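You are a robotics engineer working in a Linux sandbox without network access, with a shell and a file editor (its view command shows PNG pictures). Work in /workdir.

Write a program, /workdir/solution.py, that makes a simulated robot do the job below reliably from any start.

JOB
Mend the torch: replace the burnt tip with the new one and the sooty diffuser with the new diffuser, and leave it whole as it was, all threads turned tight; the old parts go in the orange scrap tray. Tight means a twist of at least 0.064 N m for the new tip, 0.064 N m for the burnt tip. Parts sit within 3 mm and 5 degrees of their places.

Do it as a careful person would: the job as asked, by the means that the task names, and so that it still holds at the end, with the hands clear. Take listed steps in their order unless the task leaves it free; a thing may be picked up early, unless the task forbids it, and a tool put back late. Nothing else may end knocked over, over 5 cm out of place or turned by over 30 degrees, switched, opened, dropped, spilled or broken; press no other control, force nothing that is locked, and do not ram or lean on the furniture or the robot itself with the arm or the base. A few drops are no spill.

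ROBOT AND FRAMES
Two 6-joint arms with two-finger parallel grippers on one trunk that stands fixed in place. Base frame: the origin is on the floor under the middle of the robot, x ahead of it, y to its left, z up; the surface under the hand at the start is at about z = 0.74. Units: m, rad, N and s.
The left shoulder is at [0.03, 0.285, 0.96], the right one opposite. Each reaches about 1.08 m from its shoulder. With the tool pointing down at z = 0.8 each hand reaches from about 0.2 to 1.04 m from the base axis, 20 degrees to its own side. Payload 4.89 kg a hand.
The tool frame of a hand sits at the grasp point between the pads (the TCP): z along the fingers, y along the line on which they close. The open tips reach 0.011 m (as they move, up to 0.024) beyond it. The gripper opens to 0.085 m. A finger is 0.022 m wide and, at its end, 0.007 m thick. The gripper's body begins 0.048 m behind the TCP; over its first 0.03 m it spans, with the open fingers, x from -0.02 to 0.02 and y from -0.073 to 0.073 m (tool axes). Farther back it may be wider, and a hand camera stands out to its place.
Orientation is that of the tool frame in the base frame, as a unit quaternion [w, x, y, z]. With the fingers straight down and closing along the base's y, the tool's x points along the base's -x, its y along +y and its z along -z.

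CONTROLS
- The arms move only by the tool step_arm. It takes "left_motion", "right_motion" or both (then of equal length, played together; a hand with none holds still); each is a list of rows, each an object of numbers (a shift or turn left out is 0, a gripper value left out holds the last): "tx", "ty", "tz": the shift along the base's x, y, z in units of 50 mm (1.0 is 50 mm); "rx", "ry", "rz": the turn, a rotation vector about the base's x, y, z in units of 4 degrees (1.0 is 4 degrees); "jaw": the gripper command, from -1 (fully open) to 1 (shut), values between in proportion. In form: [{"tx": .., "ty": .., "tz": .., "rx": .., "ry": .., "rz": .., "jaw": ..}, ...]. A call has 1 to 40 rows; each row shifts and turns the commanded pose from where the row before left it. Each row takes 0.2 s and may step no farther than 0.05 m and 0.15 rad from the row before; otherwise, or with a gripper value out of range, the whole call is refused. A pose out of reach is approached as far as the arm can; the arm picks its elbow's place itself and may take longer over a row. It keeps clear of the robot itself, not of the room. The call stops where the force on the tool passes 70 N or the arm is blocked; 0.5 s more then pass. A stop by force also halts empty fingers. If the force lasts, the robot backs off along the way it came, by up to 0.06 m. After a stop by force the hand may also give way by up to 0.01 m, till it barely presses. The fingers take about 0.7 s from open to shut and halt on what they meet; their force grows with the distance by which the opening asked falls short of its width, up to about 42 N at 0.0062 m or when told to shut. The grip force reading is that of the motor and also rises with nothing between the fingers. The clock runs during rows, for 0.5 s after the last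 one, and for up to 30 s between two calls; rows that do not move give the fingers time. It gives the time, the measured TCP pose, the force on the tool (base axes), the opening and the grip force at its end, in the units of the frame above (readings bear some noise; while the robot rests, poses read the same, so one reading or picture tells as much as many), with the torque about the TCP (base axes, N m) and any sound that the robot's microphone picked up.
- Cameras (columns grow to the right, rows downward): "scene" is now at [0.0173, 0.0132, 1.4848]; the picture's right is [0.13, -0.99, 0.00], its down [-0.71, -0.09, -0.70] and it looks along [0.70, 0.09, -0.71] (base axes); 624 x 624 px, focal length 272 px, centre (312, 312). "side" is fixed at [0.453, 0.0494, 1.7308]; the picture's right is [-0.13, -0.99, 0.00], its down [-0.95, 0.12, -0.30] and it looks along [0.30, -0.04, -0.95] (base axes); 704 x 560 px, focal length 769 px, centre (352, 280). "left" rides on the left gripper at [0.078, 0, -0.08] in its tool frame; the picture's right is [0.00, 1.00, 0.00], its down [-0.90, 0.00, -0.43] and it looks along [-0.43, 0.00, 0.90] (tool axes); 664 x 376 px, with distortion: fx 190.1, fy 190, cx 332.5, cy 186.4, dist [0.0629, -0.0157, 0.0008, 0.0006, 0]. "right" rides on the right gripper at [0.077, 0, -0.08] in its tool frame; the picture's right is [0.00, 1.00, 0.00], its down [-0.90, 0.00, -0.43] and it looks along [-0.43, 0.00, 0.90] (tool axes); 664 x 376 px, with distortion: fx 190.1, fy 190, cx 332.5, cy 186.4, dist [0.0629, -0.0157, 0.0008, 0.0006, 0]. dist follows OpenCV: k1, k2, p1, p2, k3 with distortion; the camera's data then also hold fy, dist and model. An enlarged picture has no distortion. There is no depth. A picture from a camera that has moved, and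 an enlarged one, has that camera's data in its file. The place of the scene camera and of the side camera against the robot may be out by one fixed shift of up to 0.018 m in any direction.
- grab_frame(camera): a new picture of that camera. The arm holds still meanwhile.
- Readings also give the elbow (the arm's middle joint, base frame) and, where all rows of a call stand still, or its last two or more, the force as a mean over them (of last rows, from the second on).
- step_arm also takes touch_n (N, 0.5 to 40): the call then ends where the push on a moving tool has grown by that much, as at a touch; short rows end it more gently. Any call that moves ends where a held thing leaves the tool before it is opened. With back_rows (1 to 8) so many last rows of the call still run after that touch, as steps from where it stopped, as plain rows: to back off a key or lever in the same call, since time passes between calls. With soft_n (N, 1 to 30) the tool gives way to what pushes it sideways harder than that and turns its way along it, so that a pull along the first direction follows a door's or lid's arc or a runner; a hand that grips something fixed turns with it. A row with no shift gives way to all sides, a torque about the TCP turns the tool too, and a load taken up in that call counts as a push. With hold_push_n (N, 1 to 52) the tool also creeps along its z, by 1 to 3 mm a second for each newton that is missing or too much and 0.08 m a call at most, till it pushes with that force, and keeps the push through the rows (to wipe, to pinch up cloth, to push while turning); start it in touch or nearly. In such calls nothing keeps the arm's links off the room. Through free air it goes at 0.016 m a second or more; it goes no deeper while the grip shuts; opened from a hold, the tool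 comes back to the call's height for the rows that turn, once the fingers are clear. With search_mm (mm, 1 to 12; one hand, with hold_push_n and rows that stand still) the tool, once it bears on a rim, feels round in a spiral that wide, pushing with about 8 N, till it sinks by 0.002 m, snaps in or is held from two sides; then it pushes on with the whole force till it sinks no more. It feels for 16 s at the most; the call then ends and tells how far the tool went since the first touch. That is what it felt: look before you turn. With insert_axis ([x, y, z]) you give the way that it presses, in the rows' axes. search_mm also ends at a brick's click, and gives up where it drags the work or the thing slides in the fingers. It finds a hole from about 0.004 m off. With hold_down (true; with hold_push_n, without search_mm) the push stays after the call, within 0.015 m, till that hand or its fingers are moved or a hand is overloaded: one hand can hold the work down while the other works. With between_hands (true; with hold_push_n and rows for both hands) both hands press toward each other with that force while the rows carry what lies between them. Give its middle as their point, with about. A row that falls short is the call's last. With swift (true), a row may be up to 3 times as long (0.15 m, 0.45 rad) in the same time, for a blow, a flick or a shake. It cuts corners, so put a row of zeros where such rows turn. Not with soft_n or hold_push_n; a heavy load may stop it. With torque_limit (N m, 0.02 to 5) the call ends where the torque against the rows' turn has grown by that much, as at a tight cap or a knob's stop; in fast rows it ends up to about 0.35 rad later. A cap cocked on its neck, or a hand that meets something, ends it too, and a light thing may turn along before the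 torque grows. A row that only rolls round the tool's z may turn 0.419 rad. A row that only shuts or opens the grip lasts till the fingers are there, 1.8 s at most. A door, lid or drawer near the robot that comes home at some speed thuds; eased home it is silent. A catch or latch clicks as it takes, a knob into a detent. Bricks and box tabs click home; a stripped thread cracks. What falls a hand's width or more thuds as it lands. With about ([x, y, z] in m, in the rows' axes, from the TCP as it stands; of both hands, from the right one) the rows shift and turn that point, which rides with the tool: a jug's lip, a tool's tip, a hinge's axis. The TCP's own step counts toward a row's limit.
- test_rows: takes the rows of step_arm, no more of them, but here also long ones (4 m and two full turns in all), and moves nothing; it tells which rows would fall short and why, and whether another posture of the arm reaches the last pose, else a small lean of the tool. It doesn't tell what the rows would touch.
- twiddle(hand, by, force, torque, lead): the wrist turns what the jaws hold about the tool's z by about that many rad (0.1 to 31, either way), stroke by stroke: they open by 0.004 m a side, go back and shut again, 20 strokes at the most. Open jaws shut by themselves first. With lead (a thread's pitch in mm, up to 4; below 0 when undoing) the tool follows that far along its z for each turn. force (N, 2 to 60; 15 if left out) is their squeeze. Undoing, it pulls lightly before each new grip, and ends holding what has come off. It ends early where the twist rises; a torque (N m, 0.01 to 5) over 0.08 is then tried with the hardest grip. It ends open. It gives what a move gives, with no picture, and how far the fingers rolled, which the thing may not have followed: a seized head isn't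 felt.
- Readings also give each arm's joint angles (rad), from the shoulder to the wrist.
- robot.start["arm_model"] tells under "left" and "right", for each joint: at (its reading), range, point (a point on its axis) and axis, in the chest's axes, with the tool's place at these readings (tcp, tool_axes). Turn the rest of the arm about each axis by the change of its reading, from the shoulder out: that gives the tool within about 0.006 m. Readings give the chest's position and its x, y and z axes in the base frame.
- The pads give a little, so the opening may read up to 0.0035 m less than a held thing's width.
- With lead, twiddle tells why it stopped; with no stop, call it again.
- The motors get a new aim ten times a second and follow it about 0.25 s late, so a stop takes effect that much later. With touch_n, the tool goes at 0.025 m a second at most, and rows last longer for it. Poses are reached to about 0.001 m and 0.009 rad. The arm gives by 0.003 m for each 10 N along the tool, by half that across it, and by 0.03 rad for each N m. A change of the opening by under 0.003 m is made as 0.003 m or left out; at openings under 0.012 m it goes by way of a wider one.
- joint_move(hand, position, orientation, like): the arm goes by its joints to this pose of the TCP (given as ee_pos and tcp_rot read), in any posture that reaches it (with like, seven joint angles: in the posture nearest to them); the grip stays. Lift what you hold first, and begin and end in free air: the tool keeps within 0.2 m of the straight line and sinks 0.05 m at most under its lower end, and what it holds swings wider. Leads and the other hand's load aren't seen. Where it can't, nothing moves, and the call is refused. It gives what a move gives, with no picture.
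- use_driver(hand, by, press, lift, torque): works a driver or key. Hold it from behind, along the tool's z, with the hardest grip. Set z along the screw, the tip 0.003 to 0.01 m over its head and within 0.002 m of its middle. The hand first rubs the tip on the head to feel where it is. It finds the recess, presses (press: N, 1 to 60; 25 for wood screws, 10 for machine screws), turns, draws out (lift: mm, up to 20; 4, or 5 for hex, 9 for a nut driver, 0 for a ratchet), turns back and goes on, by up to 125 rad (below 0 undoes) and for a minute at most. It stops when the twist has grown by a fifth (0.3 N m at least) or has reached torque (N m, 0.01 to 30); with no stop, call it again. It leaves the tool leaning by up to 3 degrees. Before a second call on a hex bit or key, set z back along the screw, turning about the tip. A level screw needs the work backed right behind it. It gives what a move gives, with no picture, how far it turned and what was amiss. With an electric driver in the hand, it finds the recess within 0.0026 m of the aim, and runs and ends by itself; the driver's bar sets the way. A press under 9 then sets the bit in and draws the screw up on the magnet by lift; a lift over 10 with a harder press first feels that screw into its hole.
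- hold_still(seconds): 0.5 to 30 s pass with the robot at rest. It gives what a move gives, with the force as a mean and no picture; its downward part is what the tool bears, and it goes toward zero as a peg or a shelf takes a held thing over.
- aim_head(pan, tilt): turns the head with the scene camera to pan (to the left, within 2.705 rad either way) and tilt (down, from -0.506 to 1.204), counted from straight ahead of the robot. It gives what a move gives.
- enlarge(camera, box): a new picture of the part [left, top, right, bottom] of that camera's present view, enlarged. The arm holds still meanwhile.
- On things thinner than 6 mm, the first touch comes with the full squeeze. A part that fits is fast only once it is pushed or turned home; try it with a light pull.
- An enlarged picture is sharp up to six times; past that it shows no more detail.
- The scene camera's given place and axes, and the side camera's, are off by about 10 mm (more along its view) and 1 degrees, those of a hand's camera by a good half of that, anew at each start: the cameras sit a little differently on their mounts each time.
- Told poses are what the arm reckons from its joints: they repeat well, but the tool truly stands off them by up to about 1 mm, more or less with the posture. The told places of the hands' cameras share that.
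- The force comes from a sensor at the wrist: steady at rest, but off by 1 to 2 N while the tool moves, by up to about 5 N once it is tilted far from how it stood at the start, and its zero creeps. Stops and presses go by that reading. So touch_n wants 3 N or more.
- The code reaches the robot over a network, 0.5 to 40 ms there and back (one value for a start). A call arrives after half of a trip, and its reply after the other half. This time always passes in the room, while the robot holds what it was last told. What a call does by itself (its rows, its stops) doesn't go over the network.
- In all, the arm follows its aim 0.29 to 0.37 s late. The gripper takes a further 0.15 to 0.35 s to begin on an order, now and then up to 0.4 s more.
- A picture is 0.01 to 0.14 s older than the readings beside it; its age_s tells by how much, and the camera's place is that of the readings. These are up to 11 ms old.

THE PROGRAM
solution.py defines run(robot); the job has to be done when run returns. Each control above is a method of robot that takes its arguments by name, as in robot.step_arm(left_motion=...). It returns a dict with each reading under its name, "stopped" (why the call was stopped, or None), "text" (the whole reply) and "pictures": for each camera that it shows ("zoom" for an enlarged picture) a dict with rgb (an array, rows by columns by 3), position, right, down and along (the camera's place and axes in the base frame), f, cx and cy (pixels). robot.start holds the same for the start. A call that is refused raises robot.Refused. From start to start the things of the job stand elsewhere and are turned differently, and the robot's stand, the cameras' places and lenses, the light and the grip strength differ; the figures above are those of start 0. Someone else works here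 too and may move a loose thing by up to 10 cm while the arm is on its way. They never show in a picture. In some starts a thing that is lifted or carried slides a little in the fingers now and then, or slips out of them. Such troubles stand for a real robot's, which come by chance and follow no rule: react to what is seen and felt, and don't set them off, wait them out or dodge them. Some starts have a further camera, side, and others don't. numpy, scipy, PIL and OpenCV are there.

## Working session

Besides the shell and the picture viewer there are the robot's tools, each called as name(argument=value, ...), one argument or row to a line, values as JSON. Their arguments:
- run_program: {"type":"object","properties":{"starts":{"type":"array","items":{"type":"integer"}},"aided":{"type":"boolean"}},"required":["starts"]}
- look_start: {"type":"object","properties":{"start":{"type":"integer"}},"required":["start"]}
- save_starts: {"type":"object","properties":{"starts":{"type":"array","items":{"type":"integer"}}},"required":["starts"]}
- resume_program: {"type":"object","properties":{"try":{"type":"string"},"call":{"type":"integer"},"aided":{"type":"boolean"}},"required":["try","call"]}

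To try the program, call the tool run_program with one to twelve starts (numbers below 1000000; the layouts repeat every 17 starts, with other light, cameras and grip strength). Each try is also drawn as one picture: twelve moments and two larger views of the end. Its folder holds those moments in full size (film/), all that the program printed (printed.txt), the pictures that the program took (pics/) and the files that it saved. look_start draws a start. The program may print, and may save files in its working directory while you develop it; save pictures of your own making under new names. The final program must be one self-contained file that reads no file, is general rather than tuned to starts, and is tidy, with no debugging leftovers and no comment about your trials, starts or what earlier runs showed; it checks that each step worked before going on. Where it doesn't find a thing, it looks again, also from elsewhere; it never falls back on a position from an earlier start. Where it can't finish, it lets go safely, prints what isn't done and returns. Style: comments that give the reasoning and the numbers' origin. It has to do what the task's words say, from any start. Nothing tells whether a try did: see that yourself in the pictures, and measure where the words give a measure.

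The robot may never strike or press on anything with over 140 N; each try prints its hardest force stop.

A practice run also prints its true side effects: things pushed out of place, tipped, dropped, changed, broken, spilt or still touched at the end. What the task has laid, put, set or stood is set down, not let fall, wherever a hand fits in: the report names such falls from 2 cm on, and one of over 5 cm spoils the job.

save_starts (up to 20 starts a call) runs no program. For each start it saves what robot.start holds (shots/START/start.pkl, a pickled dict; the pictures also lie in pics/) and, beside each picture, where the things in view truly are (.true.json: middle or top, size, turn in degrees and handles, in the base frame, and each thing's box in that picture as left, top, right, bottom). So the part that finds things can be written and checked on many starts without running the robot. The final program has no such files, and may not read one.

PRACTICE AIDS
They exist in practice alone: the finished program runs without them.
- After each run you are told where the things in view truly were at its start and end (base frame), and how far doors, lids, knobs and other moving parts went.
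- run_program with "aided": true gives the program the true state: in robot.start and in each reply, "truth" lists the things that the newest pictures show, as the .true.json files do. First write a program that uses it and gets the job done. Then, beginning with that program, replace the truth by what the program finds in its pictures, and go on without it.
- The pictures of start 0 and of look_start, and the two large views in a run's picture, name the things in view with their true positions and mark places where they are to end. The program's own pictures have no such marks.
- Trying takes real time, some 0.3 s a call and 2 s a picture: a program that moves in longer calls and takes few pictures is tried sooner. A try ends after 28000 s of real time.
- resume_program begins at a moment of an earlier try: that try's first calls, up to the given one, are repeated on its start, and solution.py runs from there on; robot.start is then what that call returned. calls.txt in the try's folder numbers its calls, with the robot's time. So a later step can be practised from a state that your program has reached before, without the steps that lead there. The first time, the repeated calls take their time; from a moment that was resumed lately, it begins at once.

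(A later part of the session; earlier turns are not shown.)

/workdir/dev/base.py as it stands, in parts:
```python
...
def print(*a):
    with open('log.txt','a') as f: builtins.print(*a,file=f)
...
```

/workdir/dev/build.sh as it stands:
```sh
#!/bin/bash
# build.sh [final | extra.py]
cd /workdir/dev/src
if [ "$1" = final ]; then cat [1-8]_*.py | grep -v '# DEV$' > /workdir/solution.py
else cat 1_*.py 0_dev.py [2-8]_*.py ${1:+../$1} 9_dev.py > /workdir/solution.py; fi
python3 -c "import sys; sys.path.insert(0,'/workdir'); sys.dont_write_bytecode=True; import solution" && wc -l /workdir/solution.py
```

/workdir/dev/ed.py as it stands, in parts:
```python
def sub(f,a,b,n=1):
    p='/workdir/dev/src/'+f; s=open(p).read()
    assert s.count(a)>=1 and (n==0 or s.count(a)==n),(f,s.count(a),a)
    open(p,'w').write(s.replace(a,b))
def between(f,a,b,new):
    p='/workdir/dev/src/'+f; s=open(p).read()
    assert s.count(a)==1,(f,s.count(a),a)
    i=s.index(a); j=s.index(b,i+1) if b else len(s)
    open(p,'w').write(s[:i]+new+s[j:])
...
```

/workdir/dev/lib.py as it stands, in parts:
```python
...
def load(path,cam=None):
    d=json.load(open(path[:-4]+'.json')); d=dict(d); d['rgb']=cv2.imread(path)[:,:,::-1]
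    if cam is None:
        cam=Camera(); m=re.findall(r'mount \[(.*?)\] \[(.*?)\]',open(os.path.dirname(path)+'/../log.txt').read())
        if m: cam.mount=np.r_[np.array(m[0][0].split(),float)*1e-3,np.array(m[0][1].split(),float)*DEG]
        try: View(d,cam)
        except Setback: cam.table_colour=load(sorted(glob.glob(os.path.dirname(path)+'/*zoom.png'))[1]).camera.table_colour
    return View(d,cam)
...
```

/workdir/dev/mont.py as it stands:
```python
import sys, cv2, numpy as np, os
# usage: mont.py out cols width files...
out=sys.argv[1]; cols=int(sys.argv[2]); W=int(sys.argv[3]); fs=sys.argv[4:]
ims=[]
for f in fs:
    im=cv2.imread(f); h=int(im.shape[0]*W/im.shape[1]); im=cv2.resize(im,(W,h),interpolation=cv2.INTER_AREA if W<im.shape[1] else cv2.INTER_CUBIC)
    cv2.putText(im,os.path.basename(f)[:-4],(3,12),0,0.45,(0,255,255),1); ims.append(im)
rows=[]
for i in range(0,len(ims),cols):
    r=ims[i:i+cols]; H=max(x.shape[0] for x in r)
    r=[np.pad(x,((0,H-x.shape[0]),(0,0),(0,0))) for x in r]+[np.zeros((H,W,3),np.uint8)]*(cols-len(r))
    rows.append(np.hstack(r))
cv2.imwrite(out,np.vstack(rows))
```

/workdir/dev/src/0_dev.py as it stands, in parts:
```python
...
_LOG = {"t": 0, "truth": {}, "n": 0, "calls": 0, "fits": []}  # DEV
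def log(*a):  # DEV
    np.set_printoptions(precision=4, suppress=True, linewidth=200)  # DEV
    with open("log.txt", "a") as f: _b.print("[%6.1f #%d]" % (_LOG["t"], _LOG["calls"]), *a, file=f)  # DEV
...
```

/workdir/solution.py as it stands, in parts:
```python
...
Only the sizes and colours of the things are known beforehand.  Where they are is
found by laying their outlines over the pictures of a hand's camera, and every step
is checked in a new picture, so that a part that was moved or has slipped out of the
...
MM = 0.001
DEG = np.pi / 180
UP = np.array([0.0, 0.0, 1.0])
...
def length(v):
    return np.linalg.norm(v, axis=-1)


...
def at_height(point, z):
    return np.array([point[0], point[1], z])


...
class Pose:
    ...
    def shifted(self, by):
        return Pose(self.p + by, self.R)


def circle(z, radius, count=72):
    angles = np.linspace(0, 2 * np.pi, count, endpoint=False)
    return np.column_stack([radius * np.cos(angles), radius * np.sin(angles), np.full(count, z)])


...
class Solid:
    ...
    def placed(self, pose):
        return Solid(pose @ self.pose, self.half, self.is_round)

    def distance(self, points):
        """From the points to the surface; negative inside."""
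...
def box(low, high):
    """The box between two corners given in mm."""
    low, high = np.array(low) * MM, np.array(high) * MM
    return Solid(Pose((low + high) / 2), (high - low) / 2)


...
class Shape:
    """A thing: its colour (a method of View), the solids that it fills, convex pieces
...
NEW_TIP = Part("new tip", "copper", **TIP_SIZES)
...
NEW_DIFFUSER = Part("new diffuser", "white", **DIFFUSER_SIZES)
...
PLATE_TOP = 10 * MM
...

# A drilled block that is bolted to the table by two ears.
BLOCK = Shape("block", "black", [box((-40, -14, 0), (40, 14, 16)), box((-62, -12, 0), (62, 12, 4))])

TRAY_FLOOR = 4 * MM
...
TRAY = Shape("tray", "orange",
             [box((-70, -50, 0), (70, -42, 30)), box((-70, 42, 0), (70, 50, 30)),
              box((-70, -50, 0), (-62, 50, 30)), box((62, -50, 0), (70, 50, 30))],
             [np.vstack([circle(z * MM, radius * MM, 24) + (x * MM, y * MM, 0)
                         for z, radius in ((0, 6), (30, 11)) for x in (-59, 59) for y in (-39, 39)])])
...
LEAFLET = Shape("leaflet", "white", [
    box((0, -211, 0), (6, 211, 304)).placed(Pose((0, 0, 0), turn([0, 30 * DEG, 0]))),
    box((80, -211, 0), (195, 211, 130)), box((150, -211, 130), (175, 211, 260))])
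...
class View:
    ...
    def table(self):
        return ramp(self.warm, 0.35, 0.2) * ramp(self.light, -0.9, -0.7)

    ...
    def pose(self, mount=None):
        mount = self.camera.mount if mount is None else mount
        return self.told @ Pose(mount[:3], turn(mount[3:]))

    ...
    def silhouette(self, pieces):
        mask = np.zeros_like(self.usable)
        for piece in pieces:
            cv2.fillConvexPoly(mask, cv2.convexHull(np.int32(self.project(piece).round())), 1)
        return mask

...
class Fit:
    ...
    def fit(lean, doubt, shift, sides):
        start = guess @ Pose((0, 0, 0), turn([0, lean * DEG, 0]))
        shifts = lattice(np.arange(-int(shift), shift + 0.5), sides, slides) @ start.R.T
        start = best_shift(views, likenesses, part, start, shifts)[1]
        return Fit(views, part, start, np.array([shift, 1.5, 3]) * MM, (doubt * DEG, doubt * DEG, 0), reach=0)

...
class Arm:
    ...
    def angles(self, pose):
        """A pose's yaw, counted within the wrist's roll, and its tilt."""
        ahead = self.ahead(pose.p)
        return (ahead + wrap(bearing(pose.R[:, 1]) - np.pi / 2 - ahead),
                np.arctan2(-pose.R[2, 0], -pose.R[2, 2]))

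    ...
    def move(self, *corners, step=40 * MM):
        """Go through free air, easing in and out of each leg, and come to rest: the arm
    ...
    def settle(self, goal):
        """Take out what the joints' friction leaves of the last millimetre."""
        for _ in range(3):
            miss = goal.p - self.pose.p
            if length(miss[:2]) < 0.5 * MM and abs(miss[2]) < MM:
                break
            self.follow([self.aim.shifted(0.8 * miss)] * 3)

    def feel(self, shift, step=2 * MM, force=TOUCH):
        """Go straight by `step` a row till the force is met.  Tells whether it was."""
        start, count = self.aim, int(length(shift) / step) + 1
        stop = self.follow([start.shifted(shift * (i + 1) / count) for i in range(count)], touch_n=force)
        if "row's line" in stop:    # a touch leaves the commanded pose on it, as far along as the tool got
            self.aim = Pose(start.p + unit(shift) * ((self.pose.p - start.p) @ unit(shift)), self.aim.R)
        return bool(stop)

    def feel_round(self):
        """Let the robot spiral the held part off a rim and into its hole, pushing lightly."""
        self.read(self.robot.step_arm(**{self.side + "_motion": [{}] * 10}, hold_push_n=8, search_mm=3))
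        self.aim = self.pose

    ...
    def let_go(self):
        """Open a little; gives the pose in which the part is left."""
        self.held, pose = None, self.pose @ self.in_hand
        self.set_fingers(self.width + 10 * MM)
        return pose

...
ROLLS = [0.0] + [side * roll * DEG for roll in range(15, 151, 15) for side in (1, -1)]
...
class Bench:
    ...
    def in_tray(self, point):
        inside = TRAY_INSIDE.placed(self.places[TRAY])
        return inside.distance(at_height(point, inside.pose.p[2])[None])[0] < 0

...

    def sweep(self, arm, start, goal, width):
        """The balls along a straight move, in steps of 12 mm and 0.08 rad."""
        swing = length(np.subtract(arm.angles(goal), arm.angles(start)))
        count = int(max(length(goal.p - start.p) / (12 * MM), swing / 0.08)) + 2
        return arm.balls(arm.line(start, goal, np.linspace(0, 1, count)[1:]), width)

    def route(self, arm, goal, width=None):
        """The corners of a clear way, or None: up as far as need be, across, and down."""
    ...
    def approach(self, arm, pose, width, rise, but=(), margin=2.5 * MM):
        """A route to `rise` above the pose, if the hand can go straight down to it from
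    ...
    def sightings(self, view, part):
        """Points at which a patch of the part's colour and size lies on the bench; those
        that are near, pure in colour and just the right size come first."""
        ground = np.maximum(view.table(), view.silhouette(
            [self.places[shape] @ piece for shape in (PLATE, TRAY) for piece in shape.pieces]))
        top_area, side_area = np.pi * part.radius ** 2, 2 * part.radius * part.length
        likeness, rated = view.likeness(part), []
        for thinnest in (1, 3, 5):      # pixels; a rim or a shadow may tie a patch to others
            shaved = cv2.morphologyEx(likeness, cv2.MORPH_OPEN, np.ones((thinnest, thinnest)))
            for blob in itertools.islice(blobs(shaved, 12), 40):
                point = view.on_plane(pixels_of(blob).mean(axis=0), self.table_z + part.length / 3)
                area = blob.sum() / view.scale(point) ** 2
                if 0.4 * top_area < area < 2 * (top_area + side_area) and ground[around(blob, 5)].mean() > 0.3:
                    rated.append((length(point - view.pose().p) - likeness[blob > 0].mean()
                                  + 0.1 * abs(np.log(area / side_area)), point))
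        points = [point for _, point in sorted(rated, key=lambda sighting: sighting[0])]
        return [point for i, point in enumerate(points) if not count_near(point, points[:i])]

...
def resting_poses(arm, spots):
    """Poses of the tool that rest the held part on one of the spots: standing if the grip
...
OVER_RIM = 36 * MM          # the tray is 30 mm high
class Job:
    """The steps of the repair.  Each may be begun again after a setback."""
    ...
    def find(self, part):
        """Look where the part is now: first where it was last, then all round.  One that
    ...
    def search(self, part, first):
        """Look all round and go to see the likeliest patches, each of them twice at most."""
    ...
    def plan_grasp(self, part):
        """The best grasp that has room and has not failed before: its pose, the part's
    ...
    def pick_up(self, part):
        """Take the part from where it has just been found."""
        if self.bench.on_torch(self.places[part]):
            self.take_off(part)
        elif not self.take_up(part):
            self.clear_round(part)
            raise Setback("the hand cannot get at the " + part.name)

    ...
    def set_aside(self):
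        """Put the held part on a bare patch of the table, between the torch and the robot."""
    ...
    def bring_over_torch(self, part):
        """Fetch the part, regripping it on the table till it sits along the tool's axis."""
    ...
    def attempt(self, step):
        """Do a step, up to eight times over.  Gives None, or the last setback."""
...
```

View /tmp/m.png

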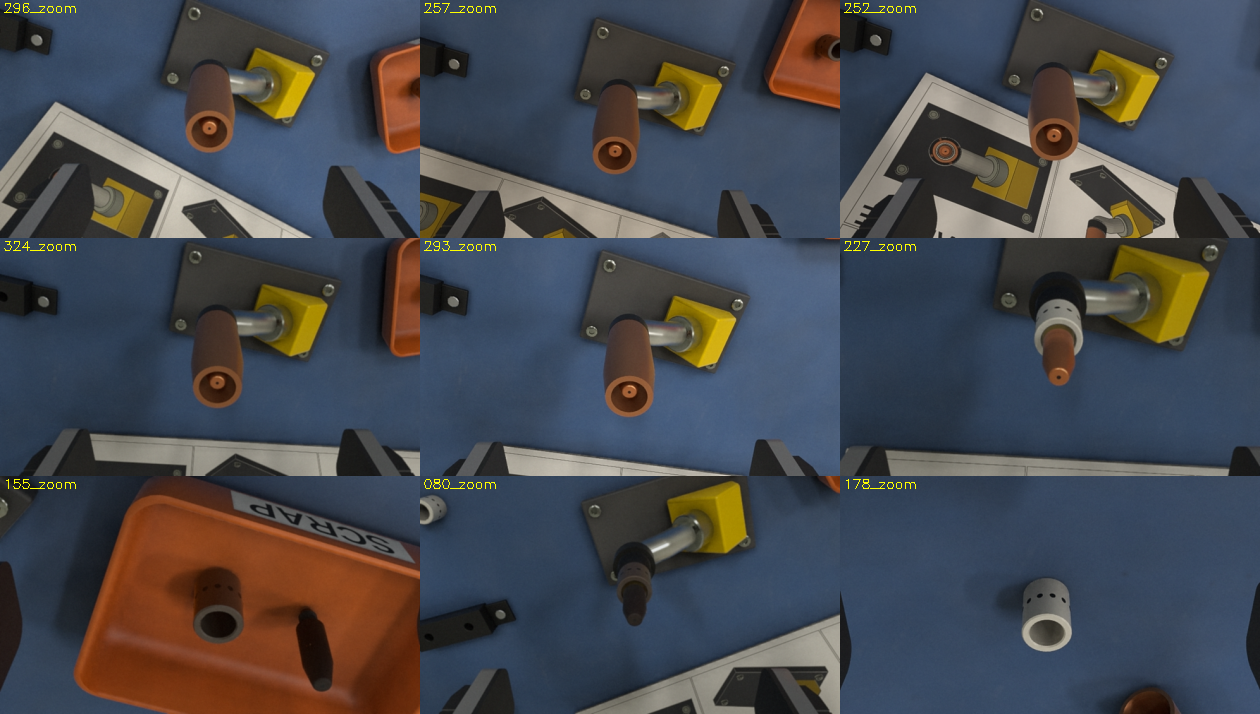

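run_program(
  starts=[224,225,226,227,228,229,230,231,232,233,234,235],
)

```text
start 224: the program ran to its end; ended at 640 s after 202 calls; force stops 0; side effects: none; picture: runs/020_start224/film.png
truly, at the start (base frame, m): new diffuser middle [0.675, -0.276, 0.751], turned 24.0 degrees; new tip middle [0.923, -0.318, 0.758], turned 158.0 degrees; torch nozzle middle [0.784, -0.05, 0.861], turned -90.0 degrees; burnt tip middle [0.784, -0.05, 0.875], turned -90.0 degrees; orange scrap tray top [0.689, 0.178, 0.744], turned -57.0 degrees; orange scrap tray middle [0.689, 0.178, 0.755], turned -57.0 degrees
truly, at the end (base frame, m): new diffuser middle [0.784, -0.05, 0.852], turned 41.0 degrees; new tip middle [0.784, -0.05, 0.875], turned 177.0 degrees; torch nozzle middle [0.784, -0.05, 0.861], turned -89.0 degrees; burnt tip middle [0.682, 0.195, 0.762], turned -72.0 degrees; sooty diffuser middle [0.702, 0.16, 0.755], turned -74.0 degrees; orange scrap tray top [0.689, 0.178, 0.744], turned -57.0 degrees
The new tip bore a twist of 0.15 N m.
The torch is mended and the old parts are in the tray.

start 225: the program ran to its end; ended at 611 s after 193 calls; force stops 0; side effects: none; picture: runs/020_start225/film.png
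truly, at the start (base frame, m): new diffuser middle [0.631, -0.097, 0.751], turned 1.0 degrees; new tip middle [0.799, -0.186, 0.758], turned -56.0 degrees; torch nozzle middle [0.684, -0.05, 0.861], turned -90.0 degrees; burnt tip middle [0.684, -0.05, 0.875], turned -90.0 degrees; orange scrap tray top [0.66, 0.23, 0.744], turned -50.0 degrees; orange scrap tray middle [0.66, 0.23, 0.755], turned -50.0 degrees
truly, at the end (base frame, m): new diffuser middle [0.684, -0.05, 0.852], turned 18.0 degrees; new tip middle [0.684, -0.05, 0.875], turned -44.0 degrees; torch nozzle middle [0.684, -0.05, 0.861], turned -88.0 degrees; burnt tip middle [0.648, 0.243, 0.762], turned -72.0 degrees; sooty diffuser middle [0.675, 0.213, 0.755], turned -71.0 degrees; orange scrap tray top [0.66, 0.23, 0.744], turned -50.0 degrees
The new tip bore a twist of 0.15 N m.
The torch is mended and the old parts are in the tray.

start 226: the program ran to its end; ended at 691 s after 235 calls; force stops 0; side effects: none; picture: runs/020_start226/film.png
truly, at the start (base frame, m): new diffuser middle [0.708, -0.169, 0.751], turned -29.0 degrees; new tip middle [0.822, -0.116, 0.758], turned 30.0 degrees; torch nozzle middle [0.834, 0.0, 0.861], turned -90.0 degrees; burnt tip middle [0.834, 0.0, 0.875], turned -90.0 degrees; orange scrap tray top [0.737, 0.174, 0.744], turned -121.0 degrees
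truly, at the end (base frame, m): new diffuser middle [0.834, 0.0, 0.852], turned -23.0 degrees; new tip middle [0.834, 0.0, 0.875], turned 37.0 degrees; torch nozzle middle [0.834, 0.0, 0.861], turned -88.0 degrees; burnt tip middle [0.739, 0.195, 0.762], turned -169.0 degrees; sooty diffuser middle [0.728, 0.154, 0.755], turned -75.0 degrees; orange scrap tray top [0.737, 0.174, 0.744], turned -121.0 degrees
Setback: the nozzle touched down too early.
The new tip bore a twist of 0.14 N m.
Setback: the nozzle slipped out of the fingers.
The torch is mended and the old parts are in the tray.

start 227: the program ran to its end; ended at 646 s after 200 calls; force stops 0; side effects: none; picture: runs/020_start227/film.png
truly, at the start (base frame, m): new diffuser middle [0.687, -0.258, 0.751], turned -171.0 degrees; new tip middle [0.796, -0.296, 0.758], turned 80.0 degrees; torch nozzle middle [0.834, -0.1, 0.861], turned -90.0 degrees; burnt tip middle [0.834, -0.1, 0.875], turned -90.0 degrees; orange scrap tray top [0.789, 0.095, 0.744], turned -70.0 degrees; orange scrap tray middle [0.789, 0.095, 0.755], turned -70.0 degrees
truly, at the end (base frame, m): new diffuser middle [0.834, -0.1, 0.852], turned -160.0 degrees; new tip middle [0.834, -0.1, 0.875], turned 95.0 degrees; torch nozzle middle [0.834, -0.1, 0.861], turned -91.0 degrees; burnt tip middle [0.786, 0.114, 0.762], turned -76.0 degrees; sooty diffuser middle [0.798, 0.076, 0.755], turned -79.0 degrees; orange scrap tray top [0.789, 0.095, 0.744], turned -70.0 degrees
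The new tip bore a twist of 0.14 N m.
The torch is mended and the old parts are in the tray.

start 228: the program ran to its end; ended at 631 s after 205 calls; force stops 0; side effects: none; picture: runs/020_start228/film.png
truly, at the start (base frame, m): new diffuser middle [0.807, -0.136, 0.751], turned -172.0 degrees; new tip middle [0.675, -0.105, 0.758], turned -107.0 degrees; torch nozzle middle [0.784, -0.05, 0.861], turned -90.0 degrees; burnt tip middle [0.784, -0.05, 0.875], turned -90.0 degrees; orange scrap tray top [0.682, 0.174, 0.744], turned -109.0 degrees; orange scrap tray middle [0.682, 0.174, 0.755], turned -109.0 degrees
truly, at the end (base frame, m): new diffuser middle [0.784, -0.049, 0.852], turned 164.0 degrees; new tip middle [0.784, -0.05, 0.875], turned -105.0 degrees; torch nozzle middle [0.784, -0.05, 0.861], turned -89.0 degrees; burnt tip middle [0.692, 0.192, 0.762], turned -72.0 degrees; sooty diffuser middle [0.679, 0.154, 0.755], turned -72.0 degrees; orange scrap tray top [0.683, 0.174, 0.744], turned -109.0 degrees
The new tip bore a twist of 0.13 N m.
The torch is mended and the old parts are in the tray.

start 229: the program ran to its end; ended at 692 s after 228 calls; force stops 0; side effects: none; picture: runs/020_start229/film.png
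truly, at the start (base frame, m): new diffuser middle [0.623, -0.23, 0.751], turned -22.0 degrees; new tip middle [0.691, -0.297, 0.746], turned -71.0 degrees; torch nozzle middle [0.684, -0.05, 0.861], turned -90.0 degrees; burnt tip middle [0.684, -0.05, 0.875], turned -90.0 degrees; orange scrap tray top [0.628, 0.165, 0.744], turned -52.0 degrees; orange scrap tray middle [0.628, 0.165, 0.755], turned -52.0 degrees
truly, at the end (base frame, m): new diffuser middle [0.684, -0.05, 0.852], turned -7.0 degrees; new tip middle [0.684, -0.05, 0.875], turned -16.0 degrees; torch nozzle middle [0.684, -0.05, 0.861], turned -87.0 degrees; burnt tip middle [0.62, 0.18, 0.762], turned -72.0 degrees; sooty diffuser middle [0.644, 0.147, 0.755], turned -44.0 degrees; orange scrap tray top [0.628, 0.165, 0.744], turned -52.0 degrees
The new tip bore a twist of 0.16 N m.
The torch is mended and the old parts are in the tray.

start 230: the program ran to its end; ended at 628 s after 201 calls; force stops 0; side effects: none; picture: runs/020_start230/film.png
truly, at the start (base frame, m): new diffuser middle [0.686, 0.036, 0.751], turned 132.0 degrees; new tip middle [0.686, -0.16, 0.758], turned -47.0 degrees; torch nozzle middle [0.784, 0.0, 0.861], turned -90.0 degrees; burnt tip middle [0.784, 0.0, 0.875], turned -90.0 degrees; orange scrap tray top [0.639, 0.214, 0.744], turned -63.0 degrees; orange scrap tray middle [0.639, 0.214, 0.755], turned -63.0 degrees
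truly, at the end (base frame, m): new diffuser middle [0.784, 0.0, 0.852], turned 126.0 degrees; new tip middle [0.784, 0.0, 0.875], turned -37.0 degrees; torch nozzle middle [0.785, 0.0, 0.861], turned -87.0 degrees; burnt tip middle [0.63, 0.232, 0.762], turned -73.0 degrees; sooty diffuser middle [0.649, 0.196, 0.755], turned -73.0 degrees; orange scrap tray top [0.639, 0.214, 0.744], turned -63.0 degrees
The new tip bore a twist of 0.14 N m.
The torch is mended and the old parts are in the tray.

start 231: the program ran to its end; ended at 625 s after 206 calls; force stops 0; side effects: none; picture: runs/020_start231/film.png
truly, at the start (base frame, m): new diffuser middle [0.792, -0.146, 0.751], turned -32.0 degrees; new tip middle [0.892, -0.149, 0.758], turned 95.0 degrees; torch nozzle middle [0.834, -0.05, 0.861], turned -90.0 degrees; burnt tip middle [0.834, -0.05, 0.875], turned -90.0 degrees; orange scrap tray top [0.737, 0.088, 0.744], turned -114.0 degrees; orange scrap tray middle [0.737, 0.088, 0.755], turned -114.0 degrees
truly, at the end (base frame, m): new diffuser middle [0.834, -0.05, 0.852], turned -27.0 degrees; new tip middle [0.834, -0.05, 0.875], turned 102.0 degrees; torch nozzle middle [0.834, -0.05, 0.861], turned -89.0 degrees; burnt tip middle [0.747, 0.103, 0.762], turned -73.0 degrees; sooty diffuser middle [0.732, 0.067, 0.755], turned -79.0 degrees; orange scrap tray top [0.737, 0.088, 0.744], turned -114.0 degrees
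The new tip bore a twist of 0.13 N m.
The torch is mended and the old parts are in the tray.

start 232: the program ran to its end; ended at 638 s after 204 calls; force stops 0; side effects: none; picture: runs/020_start232/film.png
truly, at the start (base frame, m): new diffuser middle [0.677, -0.071, 0.751], turned -160.0 degrees; new tip middle [0.814, -0.115, 0.758], turned 131.0 degrees; torch nozzle middle [0.784, -0.05, 0.861], turned -90.0 degrees; burnt tip middle [0.784, -0.05, 0.875], turned -90.0 degrees; orange scrap tray top [0.701, 0.142, 0.744], turned -85.0 degrees; orange scrap tray middle [0.701, 0.142, 0.755], turned -85.0 degrees
truly, at the end (base frame, m): new diffuser middle [0.784, -0.05, 0.852], turned -161.0 degrees; new tip middle [0.784, -0.05, 0.875], turned 166.0 degrees; torch nozzle middle [0.784, -0.05, 0.861], turned -89.0 degrees; burnt tip middle [0.704, 0.162, 0.762], turned -75.0 degrees; sooty diffuser middle [0.705, 0.123, 0.755], turned -75.0 degrees; orange scrap tray top [0.701, 0.142, 0.744], turned -85.0 degrees
The new tip bore a twist of 0.15 N m.
The torch is mended and the old parts are in the tray.

start 233: the program ran to its end; ended at 635 s after 205 calls; force stops 0; side effects: none; picture: runs/020_start233/film.png
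truly, at the start (base frame, m): new diffuser middle [0.563, -0.11, 0.751], turned -34.0 degrees; new tip middle [0.584, -0.012, 0.758], turned -155.0 degrees; torch nozzle middle [0.734, -0.05, 0.861], turned -90.0 degrees; burnt tip middle [0.734, -0.05, 0.875], turned -90.0 degrees; orange scrap tray top [0.62, 0.138, 0.744], turned -106.0 degrees; orange scrap tray middle [0.62, 0.138, 0.755], turned -106.0 degrees
truly, at the end (base frame, m): new diffuser middle [0.734, -0.05, 0.852], turned -33.0 degrees; new tip middle [0.734, -0.05, 0.875], turned -162.0 degrees; torch nozzle middle [0.734, -0.05, 0.861], turned -88.0 degrees; burnt tip middle [0.628, 0.156, 0.762], turned -72.0 degrees; sooty diffuser middle [0.616, 0.117, 0.755], turned -74.0 degrees; orange scrap tray top [0.62, 0.138, 0.744], turned -106.0 degrees
The new tip bore a twist of 0.12 N m.
The torch is mended and the old parts are in the tray.

start 234: the program ran to its end; ended at 651 s after 203 calls; force stops 0; side effects: none; picture: runs/020_start234/film.png
truly, at the start (base frame, m): new diffuser middle [0.662, 0.02, 0.751], turned -148.0 degrees; new tip middle [0.598, -0.141, 0.758], turned -155.0 degrees; torch nozzle middle [0.784, 0.0, 0.861], turned -90.0 degrees; burnt tip middle [0.784, 0.0, 0.875], turned -90.0 degrees; orange scrap tray top [0.791, 0.195, 0.744], turned -94.0 degrees
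truly, at the end (base frame, m): new diffuser middle [0.784, 0.0, 0.852], turned -152.0 degrees; new tip middle [0.784, 0.0, 0.875], turned -164.0 degrees; torch nozzle middle [0.784, 0.0, 0.861], turned -85.0 degrees; burnt tip middle [0.785, 0.21, 0.75], turned -66.0 degrees; sooty diffuser middle [0.8, 0.175, 0.755], turned -81.0 degrees; orange scrap tray top [0.791, 0.195, 0.744], turned -94.0 degrees
The new tip bore a twist of 0.14 N m.
The torch is mended and the old parts are in the tray.

start 235: the program ran to its end; ended at 621 s after 197 calls; force stops 0; side effects: none; picture: runs/020_start235/film.png
truly, at the start (base frame, m): new diffuser middle [0.698, -0.283, 0.751], turned 171.0 degrees; new tip middle [0.738, -0.25, 0.758], turned 126.0 degrees; torch nozzle middle [0.784, -0.15, 0.861], turned -90.0 degrees; burnt tip middle [0.784, -0.15, 0.875], turned -90.0 degrees; orange scrap tray top [0.722, 0.086, 0.744], turned -53.0 degrees; orange scrap tray middle [0.722, 0.086, 0.755], turned -53.0 degrees
truly, at the end (base frame, m): new diffuser middle [0.784, -0.15, 0.852], turned -179.0 degrees; new tip middle [0.784, -0.15, 0.875], turned 133.0 degrees; torch nozzle middle [0.784, -0.15, 0.861], turned -92.0 degrees; burnt tip middle [0.712, 0.102, 0.762], turned -71.0 degrees; sooty diffuser middle [0.736, 0.069, 0.755], turned -76.0 degrees; orange scrap tray top [0.722, 0.086, 0.744], turned -53.0 degrees
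The new tip bore a twist of 0.15 N m.
The torch is mended and the old parts are in the tray.
```

```bash
cd /workdir; cp solution.py dev/final_v1.py; cp -r dev/src dev/src_v1; cat > /tmp/lay.py <<'E'
import json,glob,re,numpy as np
import matplotlib
E
cat > /tmp/lay.py <<'E'
import json,glob,re,numpy as np,cv2
blocks={}
for f in sorted(glob.glob('/workdir/runs/01[3-8]_start*/log.txt')):
    s=int(re.search(r'start(\d+)',f).group(1))
    for l in open(f):
        if 'SURVEY' in l:
            g=lambda n:(lambda m: m and (np.array(eval(m.group(1))),int(m.group(2))))(re.search(r"'%s': \(array\((\[.*?\])\), (-?\d+)"%n,l))
            blocks[s%17]=(g('torch'),g('block'),g('leaflet'))
im=np.full((800,800,3),255,np.uint8)
P=lambda d:(int(400-d[1]*1200),int(400-d[0]*1200))
for s in range(17):
    th={}
    for f in glob.glob('/workdir/shots/%d/pics/*.true.json'%s):
        t=json.load(open(f)); t=t.get('things',t) if isinstance(t,dict) else t
        for x in t:
            if 'centre' in x: th[x['name']]=np.array(x['centre'])
    n=th['torch nozzle']; t,b,lf=blocks[s]
    print(s,n[:2],'yaw',t[1],'tip',(th['new tip']-n)[:2].round(3),th['new tip'][2],'dif',(th['new diffuser']-n)[:2].round(3),'block',b and ((b[0]-n)[:2].round(3),b[1]),'leaf',(lf[0]-n)[:2].round(3),lf[1])
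    cv2.circle(im,P(th['new tip']-n),7,(0,100,220),-1); cv2.circle(im,P(th['new diffuser']-n),12,(120,120,120),2)
    cv2.putText(im,str(s),P(th['new tip']-n+[0,-.008,0]),0,.4,(0,0,0));cv2.putText(im,str(s),P(th['new diffuser']-n+[0,-.012,0]),0,.4,(0,0,0))
    def rect(p,yaw,x0,x1,y0,y1,c):
        a=np.radians(yaw);R=np.array([[np.cos(a),-np.sin(a)],[np.sin(a),np.cos(a)]])
        cv2.polylines(im,[np.int32([P((p-n)[:2]+R@q) for q in ((x0,y0),(x1,y0),(x1,y1),(x0,y1))])],True,c)
    rect(t[0],t[1],-.034,.1,-.04,.04,(0,200,200))
    if b: rect(b[0],b[1],-.062,.062,-.014,.014,(0,0,0))
    rect(lf[0],lf[1],0,.005,-.21,.21,(255,0,0))
cv2.imwrite('/tmp/lay.png',im)
E
python3 /tmp/lay.py
```

```text
0 [0.784 0.   ] yaw 90 tip [-0.05 -0.06] 0.758 dif [-0.017 -0.212] block (array([ 0.041, -0.2  ]), 90) leaf [0.082 0.116] -6
1 [ 0.784 -0.1  ] yaw 89 tip [ 0.142 -0.199] 0.758 dif [-0.07  -0.158] block (array([ 0.041, -0.2  ]), 90) leaf [0.153 0.085] 10
2 [ 0.834 -0.05 ] yaw 90 tip [ 0.091 -0.161] 0.758 dif [-0.117 -0.012] block (array([ 0.04 , -0.201]), 90) leaf [0.168 0.112] 7
3 [ 0.784 -0.05 ] yaw 90 tip [ 0.139 -0.268] 0.758 dif [-0.109 -0.226] block (array([ 0.041, -0.2  ]), 90) leaf [0.134 0.091] -4
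4 [ 0.684 -0.05 ] yaw 90 tip [ 0.115 -0.136] 0.758 dif [-0.053 -0.047] block (array([ 0.04, -0.2 ]), 90) leaf [0.126 0.13 ] -5
5 [0.834 0.   ] yaw 90 tip [-0.012 -0.117] 0.758 dif [-0.126 -0.169] block (array([ 0.04 , -0.201]), 90) leaf [0.1   0.023] 11
6 [ 0.834 -0.1  ] yaw 90 tip [-0.038 -0.196] 0.758 dif [-0.148 -0.158] block (array([ 0.039, -0.201]), 90) leaf [ 0.137 -0.081] -11
7 [ 0.784 -0.05 ] yaw 90 tip [-0.109 -0.055] 0.758 dif [ 0.023 -0.086] block (array([ 0.04 , -0.201]), 90) leaf [0.166 0.014] 1
8 [ 0.684 -0.05 ] yaw 90 tip [ 0.007 -0.247] 0.746 dif [-0.061 -0.181] block (array([ 0.049, -0.188]), 90) leaf [0.144 0.088] -13
9 [0.784 0.   ] yaw 90 tip [-0.098 -0.16 ] 0.758 dif [-0.098  0.036] block (array([ 0.04, -0.2 ]), 90) leaf [0.162 0.057] 0
10 [ 0.834 -0.05 ] yaw 90 tip [ 0.058 -0.099] 0.758 dif [-0.042 -0.096] block (array([ 0.038, -0.2  ]), 90) leaf [0.142 0.002] 0
11 [ 0.784 -0.05 ] yaw 90 tip [ 0.03  -0.065] 0.758 dif [-0.107 -0.021] block (array([ 0.04 , -0.199]), 90) leaf [ 0.155 -0.013] -4
12 [ 0.734 -0.05 ] yaw 89 tip [-0.15   0.038] 0.758 dif [-0.171 -0.06 ] block (array([ 0.041, -0.2  ]), 90) leaf [0.123 0.052] 5
13 [0.784 0.   ] yaw 90 tip [-0.186 -0.141] 0.758 dif [-0.122  0.02 ] block (array([ 0.039, -0.2  ]), 90) leaf [ 0.137 -0.045] -15
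14 [ 0.784 -0.15 ] yaw 90 tip [-0.046 -0.1  ] 0.758 dif [-0.086 -0.133] block (array([ 0.04 , -0.199]), 90) leaf [0.114 0.024] 6
15 [ 0.784 -0.05 ] yaw 90 tip [-0.037 -0.277] 0.758 dif [-0.088 -0.137] block (array([ 0.041, -0.201]), 90) leaf [ 0.142 -0.047] -17
16 [ 0.684 -0.05 ] yaw 90 tip [0.038 0.015] 0.768 dif [-0.156 -0.007] block (array([ 0.041, -0.201]), 90) leaf [0.102 0.01 ] 4
```

View /tmp/lay.png

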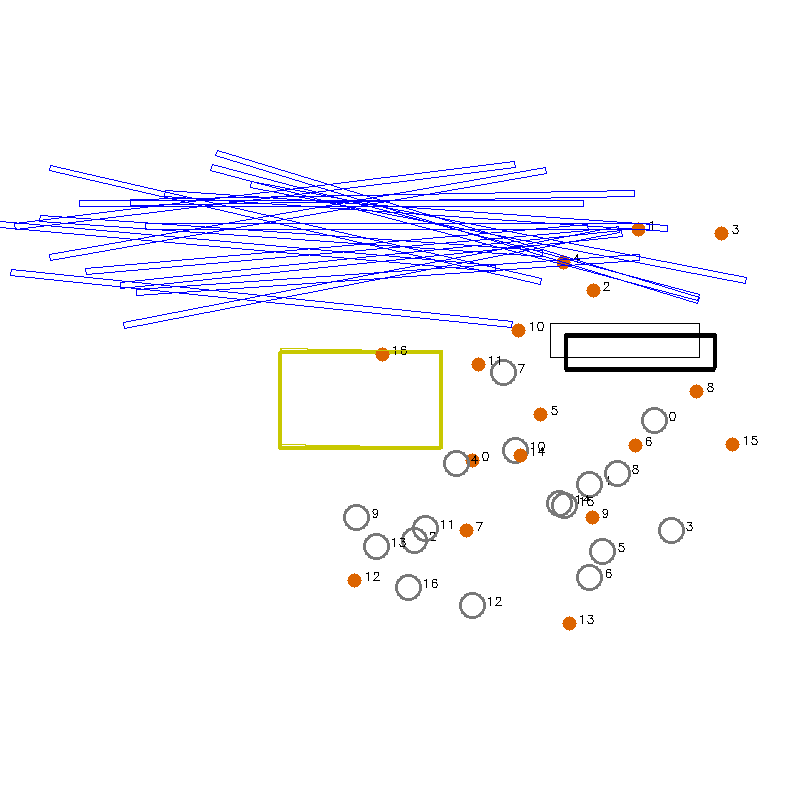

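```bash
cd /workdir/runs && python3 ../dev/mont.py /tmp/m.png 2 560 020_start229/pics/040_zoom.png 020_start229/pics/042_zoom.png; cat ../dev/x4.py; cat ../dev/lib.py ../dev/ed.py; grep -n "PLATE_TOP\|floors\|BLOCK" ../dev/src/*.py | cut -c1-200
```

```text
# experiment: forced slips at random moments of the carrying
_follow=Arm.follow; _take=Arm.take; _X={"left":None,"n":{}, "rng":None}
def take(self,part,*a):
    _take(self,part,*a)
    if _X["rng"] is None: _X["rng"]=np.random.default_rng(int(self.robot.start["pictures"]["scene"]["rgb"].sum()))
    g=_X["rng"]; n=_X["n"].get(part,0)
    _X["left"]=g.uniform(0.01,0.40) if g.random()<(0.9,0.3,0)[min(n,2)] else None
def follow(self,poses,**o):
    if self.held and _X["left"] is not None:
        d=np.cumsum([length(b.p-a.p) for a,b in zip([self.aim]+poses,poses)])
        if d[-1]>_X["left"] and np.argmax(d>_X["left"])<34:
            k=int(np.argmax(d>_X["left"])); _X["left"]=None; _X["n"][self.held]=_X["n"].get(self.held,0)+1
            poses=(poses+poses[-1:]*3)[:k+3]; rows=self.rows(poses); rows[max(k-1,0)]["jaw"]=float(1-2*(self.width+0.010)/OPEN)
            log("XX DROP",self.held.name,poses[k].p)
            self.robot.step_arm(**{self.side+"_motion":rows},**o)
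            r=self.robot.step_arm(**{self.side+"_motion":[{"jaw":1}]}); self.aim=poses[-1]; self.read(r)
            raise Setback("XX caught again")
        _X["left"]-=d[-1]
    return _follow(self,poses,**o)
Arm.follow=follow; Arm.take=take
import pickle,sys,time,json,glob,re,os
exec(''.join(open('/workdir/dev/src/'+f).read() for f in ('1_shapes.py','0_dev.py','2_vision.py','3_arm.py','4_bench.py')))
np.set_printoptions(precision=4,suppress=True,linewidth=200)
def log(*a): print(*a)
def load(path,cam=None):
    d=json.load(open(path[:-4]+'.json')); d=dict(d); d['rgb']=cv2.imread(path)[:,:,::-1]
    if cam is None:
        cam=Camera(); m=re.findall(r'mount \[(.*?)\] \[(.*?)\]',open(os.path.dirname(path)+'/../log.txt').read())
        if m: cam.mount=np.r_[np.array(m[0][0].split(),float)*1e-3,np.array(m[0][1].split(),float)*DEG]
        try: View(d,cam)
        except Setback: cam.table_colour=load(sorted(glob.glob(os.path.dirname(path)+'/*zoom.png'))[1]).camera.table_colour
    return View(d,cam)
PARTS={p.name:p for p in (NOZZLE,BURNT_TIP,NEW_TIP,SOOTY_DIFFUSER,NEW_DIFFUSER)}
def views13(e):
    vs=[]
    for path,(p,yaw,tilt,w) in e['pics']:
        v=load(path); v.ignore([Pose(p,tool_axes(yaw,tilt))@x for x in finger_pieces(w)],1); vs.append(v)
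    return vs
def pmap(f,xs):
    import multiprocessing as mp
    cv2.setNumThreads(0)
    with mp.get_context('fork').Pool(os.cpu_count()) as P: return P.map(f,xs,1)
def sub(f,a,b,n=1):
    p='/workdir/dev/src/'+f; s=open(p).read()
    assert s.count(a)>=1 and (n==0 or s.count(a)==n),(f,s.count(a),a)
    open(p,'w').write(s.replace(a,b))
def between(f,a,b,new):
    p='/workdir/dev/src/'+f; s=open(p).read()
    assert s.count(a)==1,(f,s.count(a),a)
    i=s.index(a); j=s.index(b,i+1) if b else len(s)
    open(p,'w').write(s[:i]+new+s[j:])
S,V,A,B,J='1_shapes.py','2_vision.py','3_arm.py','4_bench.py','5_job.py'
../dev/src/1_shapes.py:202:PLATE_TOP = 10 * MM
../dev/src/1_shapes.py:212:BLOCK = Shape("block", "black", [box((-40, -14, 0), (40, 14, 16)), box((-62, -12, 0), (62, 12, 4))])
../dev/src/2_vision.py:342:def fit_resting(views, part, point, floors):
../dev/src/2_vision.py:350:    shifts = lattice(np.linspace(-25, 25, 41), np.linspace(-25, 25, 41), np.array(floors) / MM)
../dev/src/4_bench.py:36:    def floors(self, point):
../dev/src/4_bench.py:42:            return [self.table_z, self.table_z + PLATE_TOP]
../dev/src/4_bench.py:115:        alike = {"copper": (NOZZLE, NEW_TIP, TRAY), "black": (BLOCK, TORCH, NOZZLE),
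../dev/src/5_job.py:82:        for shape in (TRAY, BLOCK):
../dev/src/5_job.py:223:        floors, views, fit = self.bench.floors(point), [], None
../dev/src/5_job.py:231:            fit = fit_resting(views, part, point, floors)
../dev/src/5_job.py:232:            shown("locate%d" % len(views), fit, point=point, floors=floors)  # DEV
../dev/src/5_job.py:238:        gap = min(((fit.pose @ part.skin)[:, 2].min() - floor for floor in floors), key=abs)
../dev/src/5_job.py:249:        but = [part, PLATE] if heights.min() > bench.table_z + PLATE_TOP - 2 * MM else [part][ WARN:0@0.006] global loadsave.cpp:275 findDecoder imread_('020_start229/pics/040_zoom.png'): can't open/read file: check file path/integrity
Traceback (most recent call last):
  File "/workdir/runs/../dev/mont.py", line 6, in <module>
    im=cv2.imread(f); h=int(im.shape[0]*W/im.shape[1]); im=cv2.resize(im,(W,h),interpolation=cv2.INTER_AREA if W<im.shape[1] else cv2.INTER_CUBIC)
                            ^^^^^^^^
AttributeError: 'NoneType' object has no attribute 'shape'
```

View /tmp/m.png

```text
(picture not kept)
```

```bash
cd /workdir/runs && python3 ../dev/mont.py /tmp/m.png 2 520 $(ls 019_start212/pics/*zoom.png | sed -n '9p;11,12p') $(ls 019_start223/pics/*zoom.png | sed -n '12p')
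```

```text
(no output)
```

View /tmp/m.png

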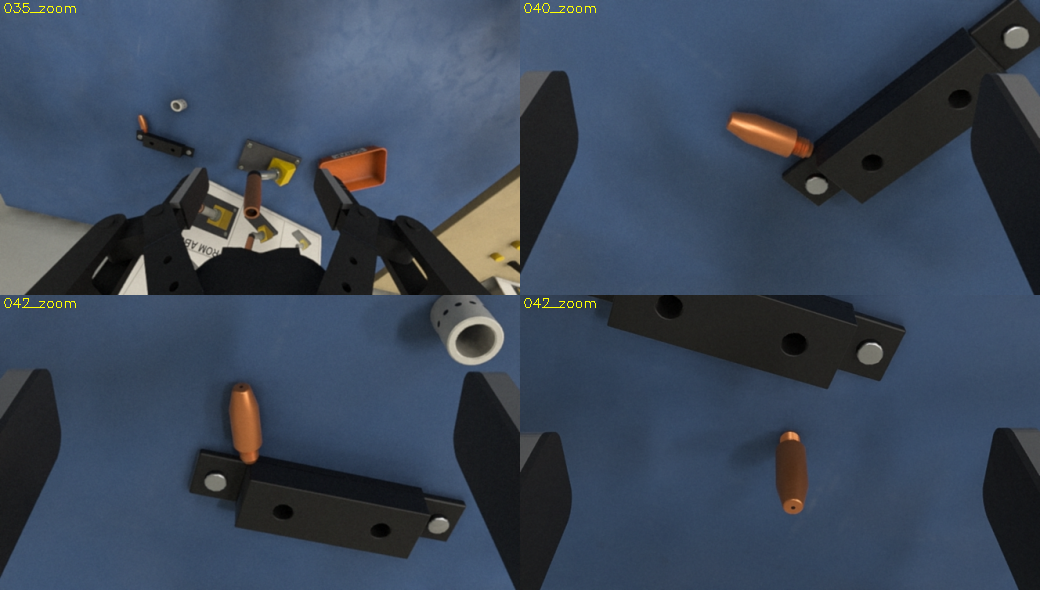

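```bash
cd /workdir/dev && cat > e.py <<'E'
from ed import *
sub(S,'PLATE_TOP = 10 * MM\n','')
sub(S,'''# A drilled block that is bolted to the table by two ears.
BLOCK = Shape("block", "black", [box((-40, -14, 0), (40, 14, 16)), box((-62, -12, 0), (62, 12, 4))])
''','''# A block that is bolted to the table by two ears.  Its holes take a tip's stub, so the
# last box, which lies inside the first, ends where such a tip's foot would be.
BLOCK = Shape("block", "black", [box((-40, -14, 0), (40, 14, 16)), box((-62, -12, 0), (62, 12, 4)),
                                 box((-26, -4, 0), (26, 4, 7))])
''')
between(B,'    def floors(self, point):','    def sweep(','''    def ledges(self, point, reach):
        """The flat tops of fixed things within `reach` of that point: (thing, height)."""
        solids = [(shape, solid.placed(self.places[shape]))
                  for shape in (PLATE, TORCH, BLOCK) if shape in self.places for solid in shape.solids]
        return [(shape, solid.pose.p[2] + solid.half[2]) for shape, solid in solids
                if not solid.is_round and solid.distance(at_height(point, solid.pose.p[2])[None])[0] < reach]

    def floors(self, point, reach):
        """The heights on which a part may rest within `reach` of that point."""
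        ground = self.table_z + TRAY_FLOOR * self.in_tray(point)
        return [ground] + [height for _, height in self.ledges(point, reach)]

''')
sub(B,'''        ground = np.maximum(view.table(), view.silhouette(
            [self.places[shape] @ piece for shape in (PLATE, TRAY) for piece in shape.pieces]))
''','''        fixtures = [shape for shape in (PLATE, TORCH, BLOCK, TRAY) if shape in self.places]
        ground = np.maximum(view.table(), view.silhouette(
            [self.places[shape] @ piece for shape in fixtures for piece in shape.pieces]))
''')
sub(J,'floors, views, fit = self.bench.floors(point), [], None','floors, views, fit = self.bench.floors(point, 25 * MM), [], None')
sub(J,'''        gap = min(((fit.pose @ part.skin)[:, 2].min() - floor for floor in floors), key=abs)
''','''        bottom = (fit.pose @ part.skin)[:, 2].min()
        gap = min((bottom - floor for floor in self.bench.floors(fit.pose.p, 3 * MM)), key=abs)
''')
sub(J,'''        but = [part, PLATE] if heights.min() > bench.table_z + PLATE_TOP - 2 * MM else [part]
''','''        # The fingertips may go right down to what the part rests on, as they do to the table.
        but = [part] + [shape for shape, height in bench.ledges(pose.p, 3 * MM)
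                        if shape is not TORCH and height < heights.min() + 2 * MM]
''')
E
python3 e.py
cat > x5.py <<'E'
# experiment: first move the new parts to awkward places, forget them, then do a shortened job
_DIFS={0:(.767,-.212),1:(.714,-.258),2:(.717,-.062),3:(.675,-.276),4:(.631,-.097),5:(.708,-.169),6:(.687,-.258),7:(.807,-.136),8:(.623,-.231),9:(.686,.036),10:(.792,-.146),11:(.677,-.071),12:(.563,-.11),13:(.662,.02),14:(.698,-.283),15:(.696,-.187),16:(.528,-.057)}
def _variants():
    T,D=NEW_TIP,NEW_DIFFUSER
    return {0:[(T,BLOCK,(0,0,16),0),(D,TORCH,(26,31,10),-30)],
        1:[(T,BLOCK,(22,0,7),0),(D,BLOCK,(-15,0,16),0)],
        2:[(T,BLOCK,(47.5,8.5,4),0),(D,TORCH,(-46,0,0),-30)],
        3:[(T,TORCH,(45,-32,10),-30),(D,BLOCK,(0,26,0),0)],
        4:[(T,TORCH,(45,32,10),-30),(D,BLOCK,(0,-26,0),0)],
        5:[(T,BLOCK,(0,22,0),0),(D,BLOCK,(30,8,16),0)],
        6:[(T,BLOCK,(10,-22,0),0),(D,TORCH,(-20,37,10),-30)],
        7:[(T,TORCH,(78,0,54),0),(D,LEAFLET,(-20,-120,0),0)],
        9:[(T,TORCH,(-100,90,0),0),(D,TORCH,(-78,90,0),0)],
        11:[(T,LEAFLET,(-15,-100,0),0),(D,TORCH,(20,-52,0),-30)],
        12:[(T,TORCH,(-42,0,0),-30),(D,BLOCK,(0,0,16),0)],
        15:[(T,BLOCK,(-32,8,16),0),(D,TORCH,(40,52,0),-30)]}
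def run(robot):
    global grasps
    job=Job(robot); arm=None
    job.attempt(job.survey); job.attempt(job.find_spares); arm=job.arm
    lay=min(_DIFS,key=lambda k:length(job.places[NEW_DIFFUSER].p[:2]-_DIFS[k]))
    g0=grasps
    for part,frame,spot,tilt in _variants()[lay]:
        def put():
            global grasps
            grasps=lambda a,p,q:((g,w) for g,w in g0(a,p,q) if abs(a.angles(g)[1]/DEG-tilt)<1)
            try:
                job.find(part)
                if not job.plan_grasp(part): grasps=g0
                job.pick_up(part)
            finally: grasps=g0
            p=job.places[frame]@(np.array(spot)*MM); held=arm.held; arm.held=None
            ok=None
            arm.held=held; rests=list(itertools.islice(resting_poses(arm,[p]),len(ROLLS)))
            for rest in rests:
                arm.held=None; c=job.bench.approach(arm,rest,arm.width+12*MM,OVER_RIM,[PLATE,BLOCK] if spot[2] else [],MM); arm.held=held
                c=c and job.bench.route(arm,c[-1])
                if c: ok=c; break
            if not ok: log("XX NO ROOM"); print("no room for",part.name); job.set_aside(); return
            arm.move(*ok); arm.settle(ok[-1]); arm.feel(-50*MM*UP,step=1.2*MM)
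            if spot[2]==7 and arm.pose.p[2]>rest.p[2]+5*MM: arm.feel_round()
            arm.move(arm.aim.shifted(.5*MM*UP)); job.places[part]=arm.let_go()
            arm.move(arm.aim.shifted(42*MM*UP),step=15*MM); log("XX PLACED",part.name,job.places[part].p,p)
        try: put()
        except Setback as e: print("XX setup failed",e); job.attempt(job.free_hand)
    log("XX TEST BEGINS"); print("test",lay,"from",_LOG["t"])
    job.places.pop(NEW_TIP,None); job.places.pop(NEW_DIFFUSER,None); job.lost_at.clear()
    def fetch(part):
        if not arm.held: job.find(part)
        job.bring_over_torch(part)
    for name,step in (("spares",job.find_spares),("nozzle",job.remove_nozzle),("dif",lambda:fetch(NEW_DIFFUSER)),("aside",job.free_hand),("tip",lambda:fetch(NEW_TIP)),("aside",job.free_hand)):
        log("STEP",name); r=job.attempt(step)
        if name=="spares": print("found by",_LOG["t"],[(_LOG["truth"][p.name]["centre"][2],p in job.places and ((job.places[p].p-_LOG["truth"][p.name]["centre"])*1e3).round(0)) for p in (NEW_TIP,NEW_DIFFUSER)])
        if r: print("FAILED",name,r); job.attempt(job.free_hand)
E
./build.sh x5.py
```

```text
1839 /workdir/solution.py
```

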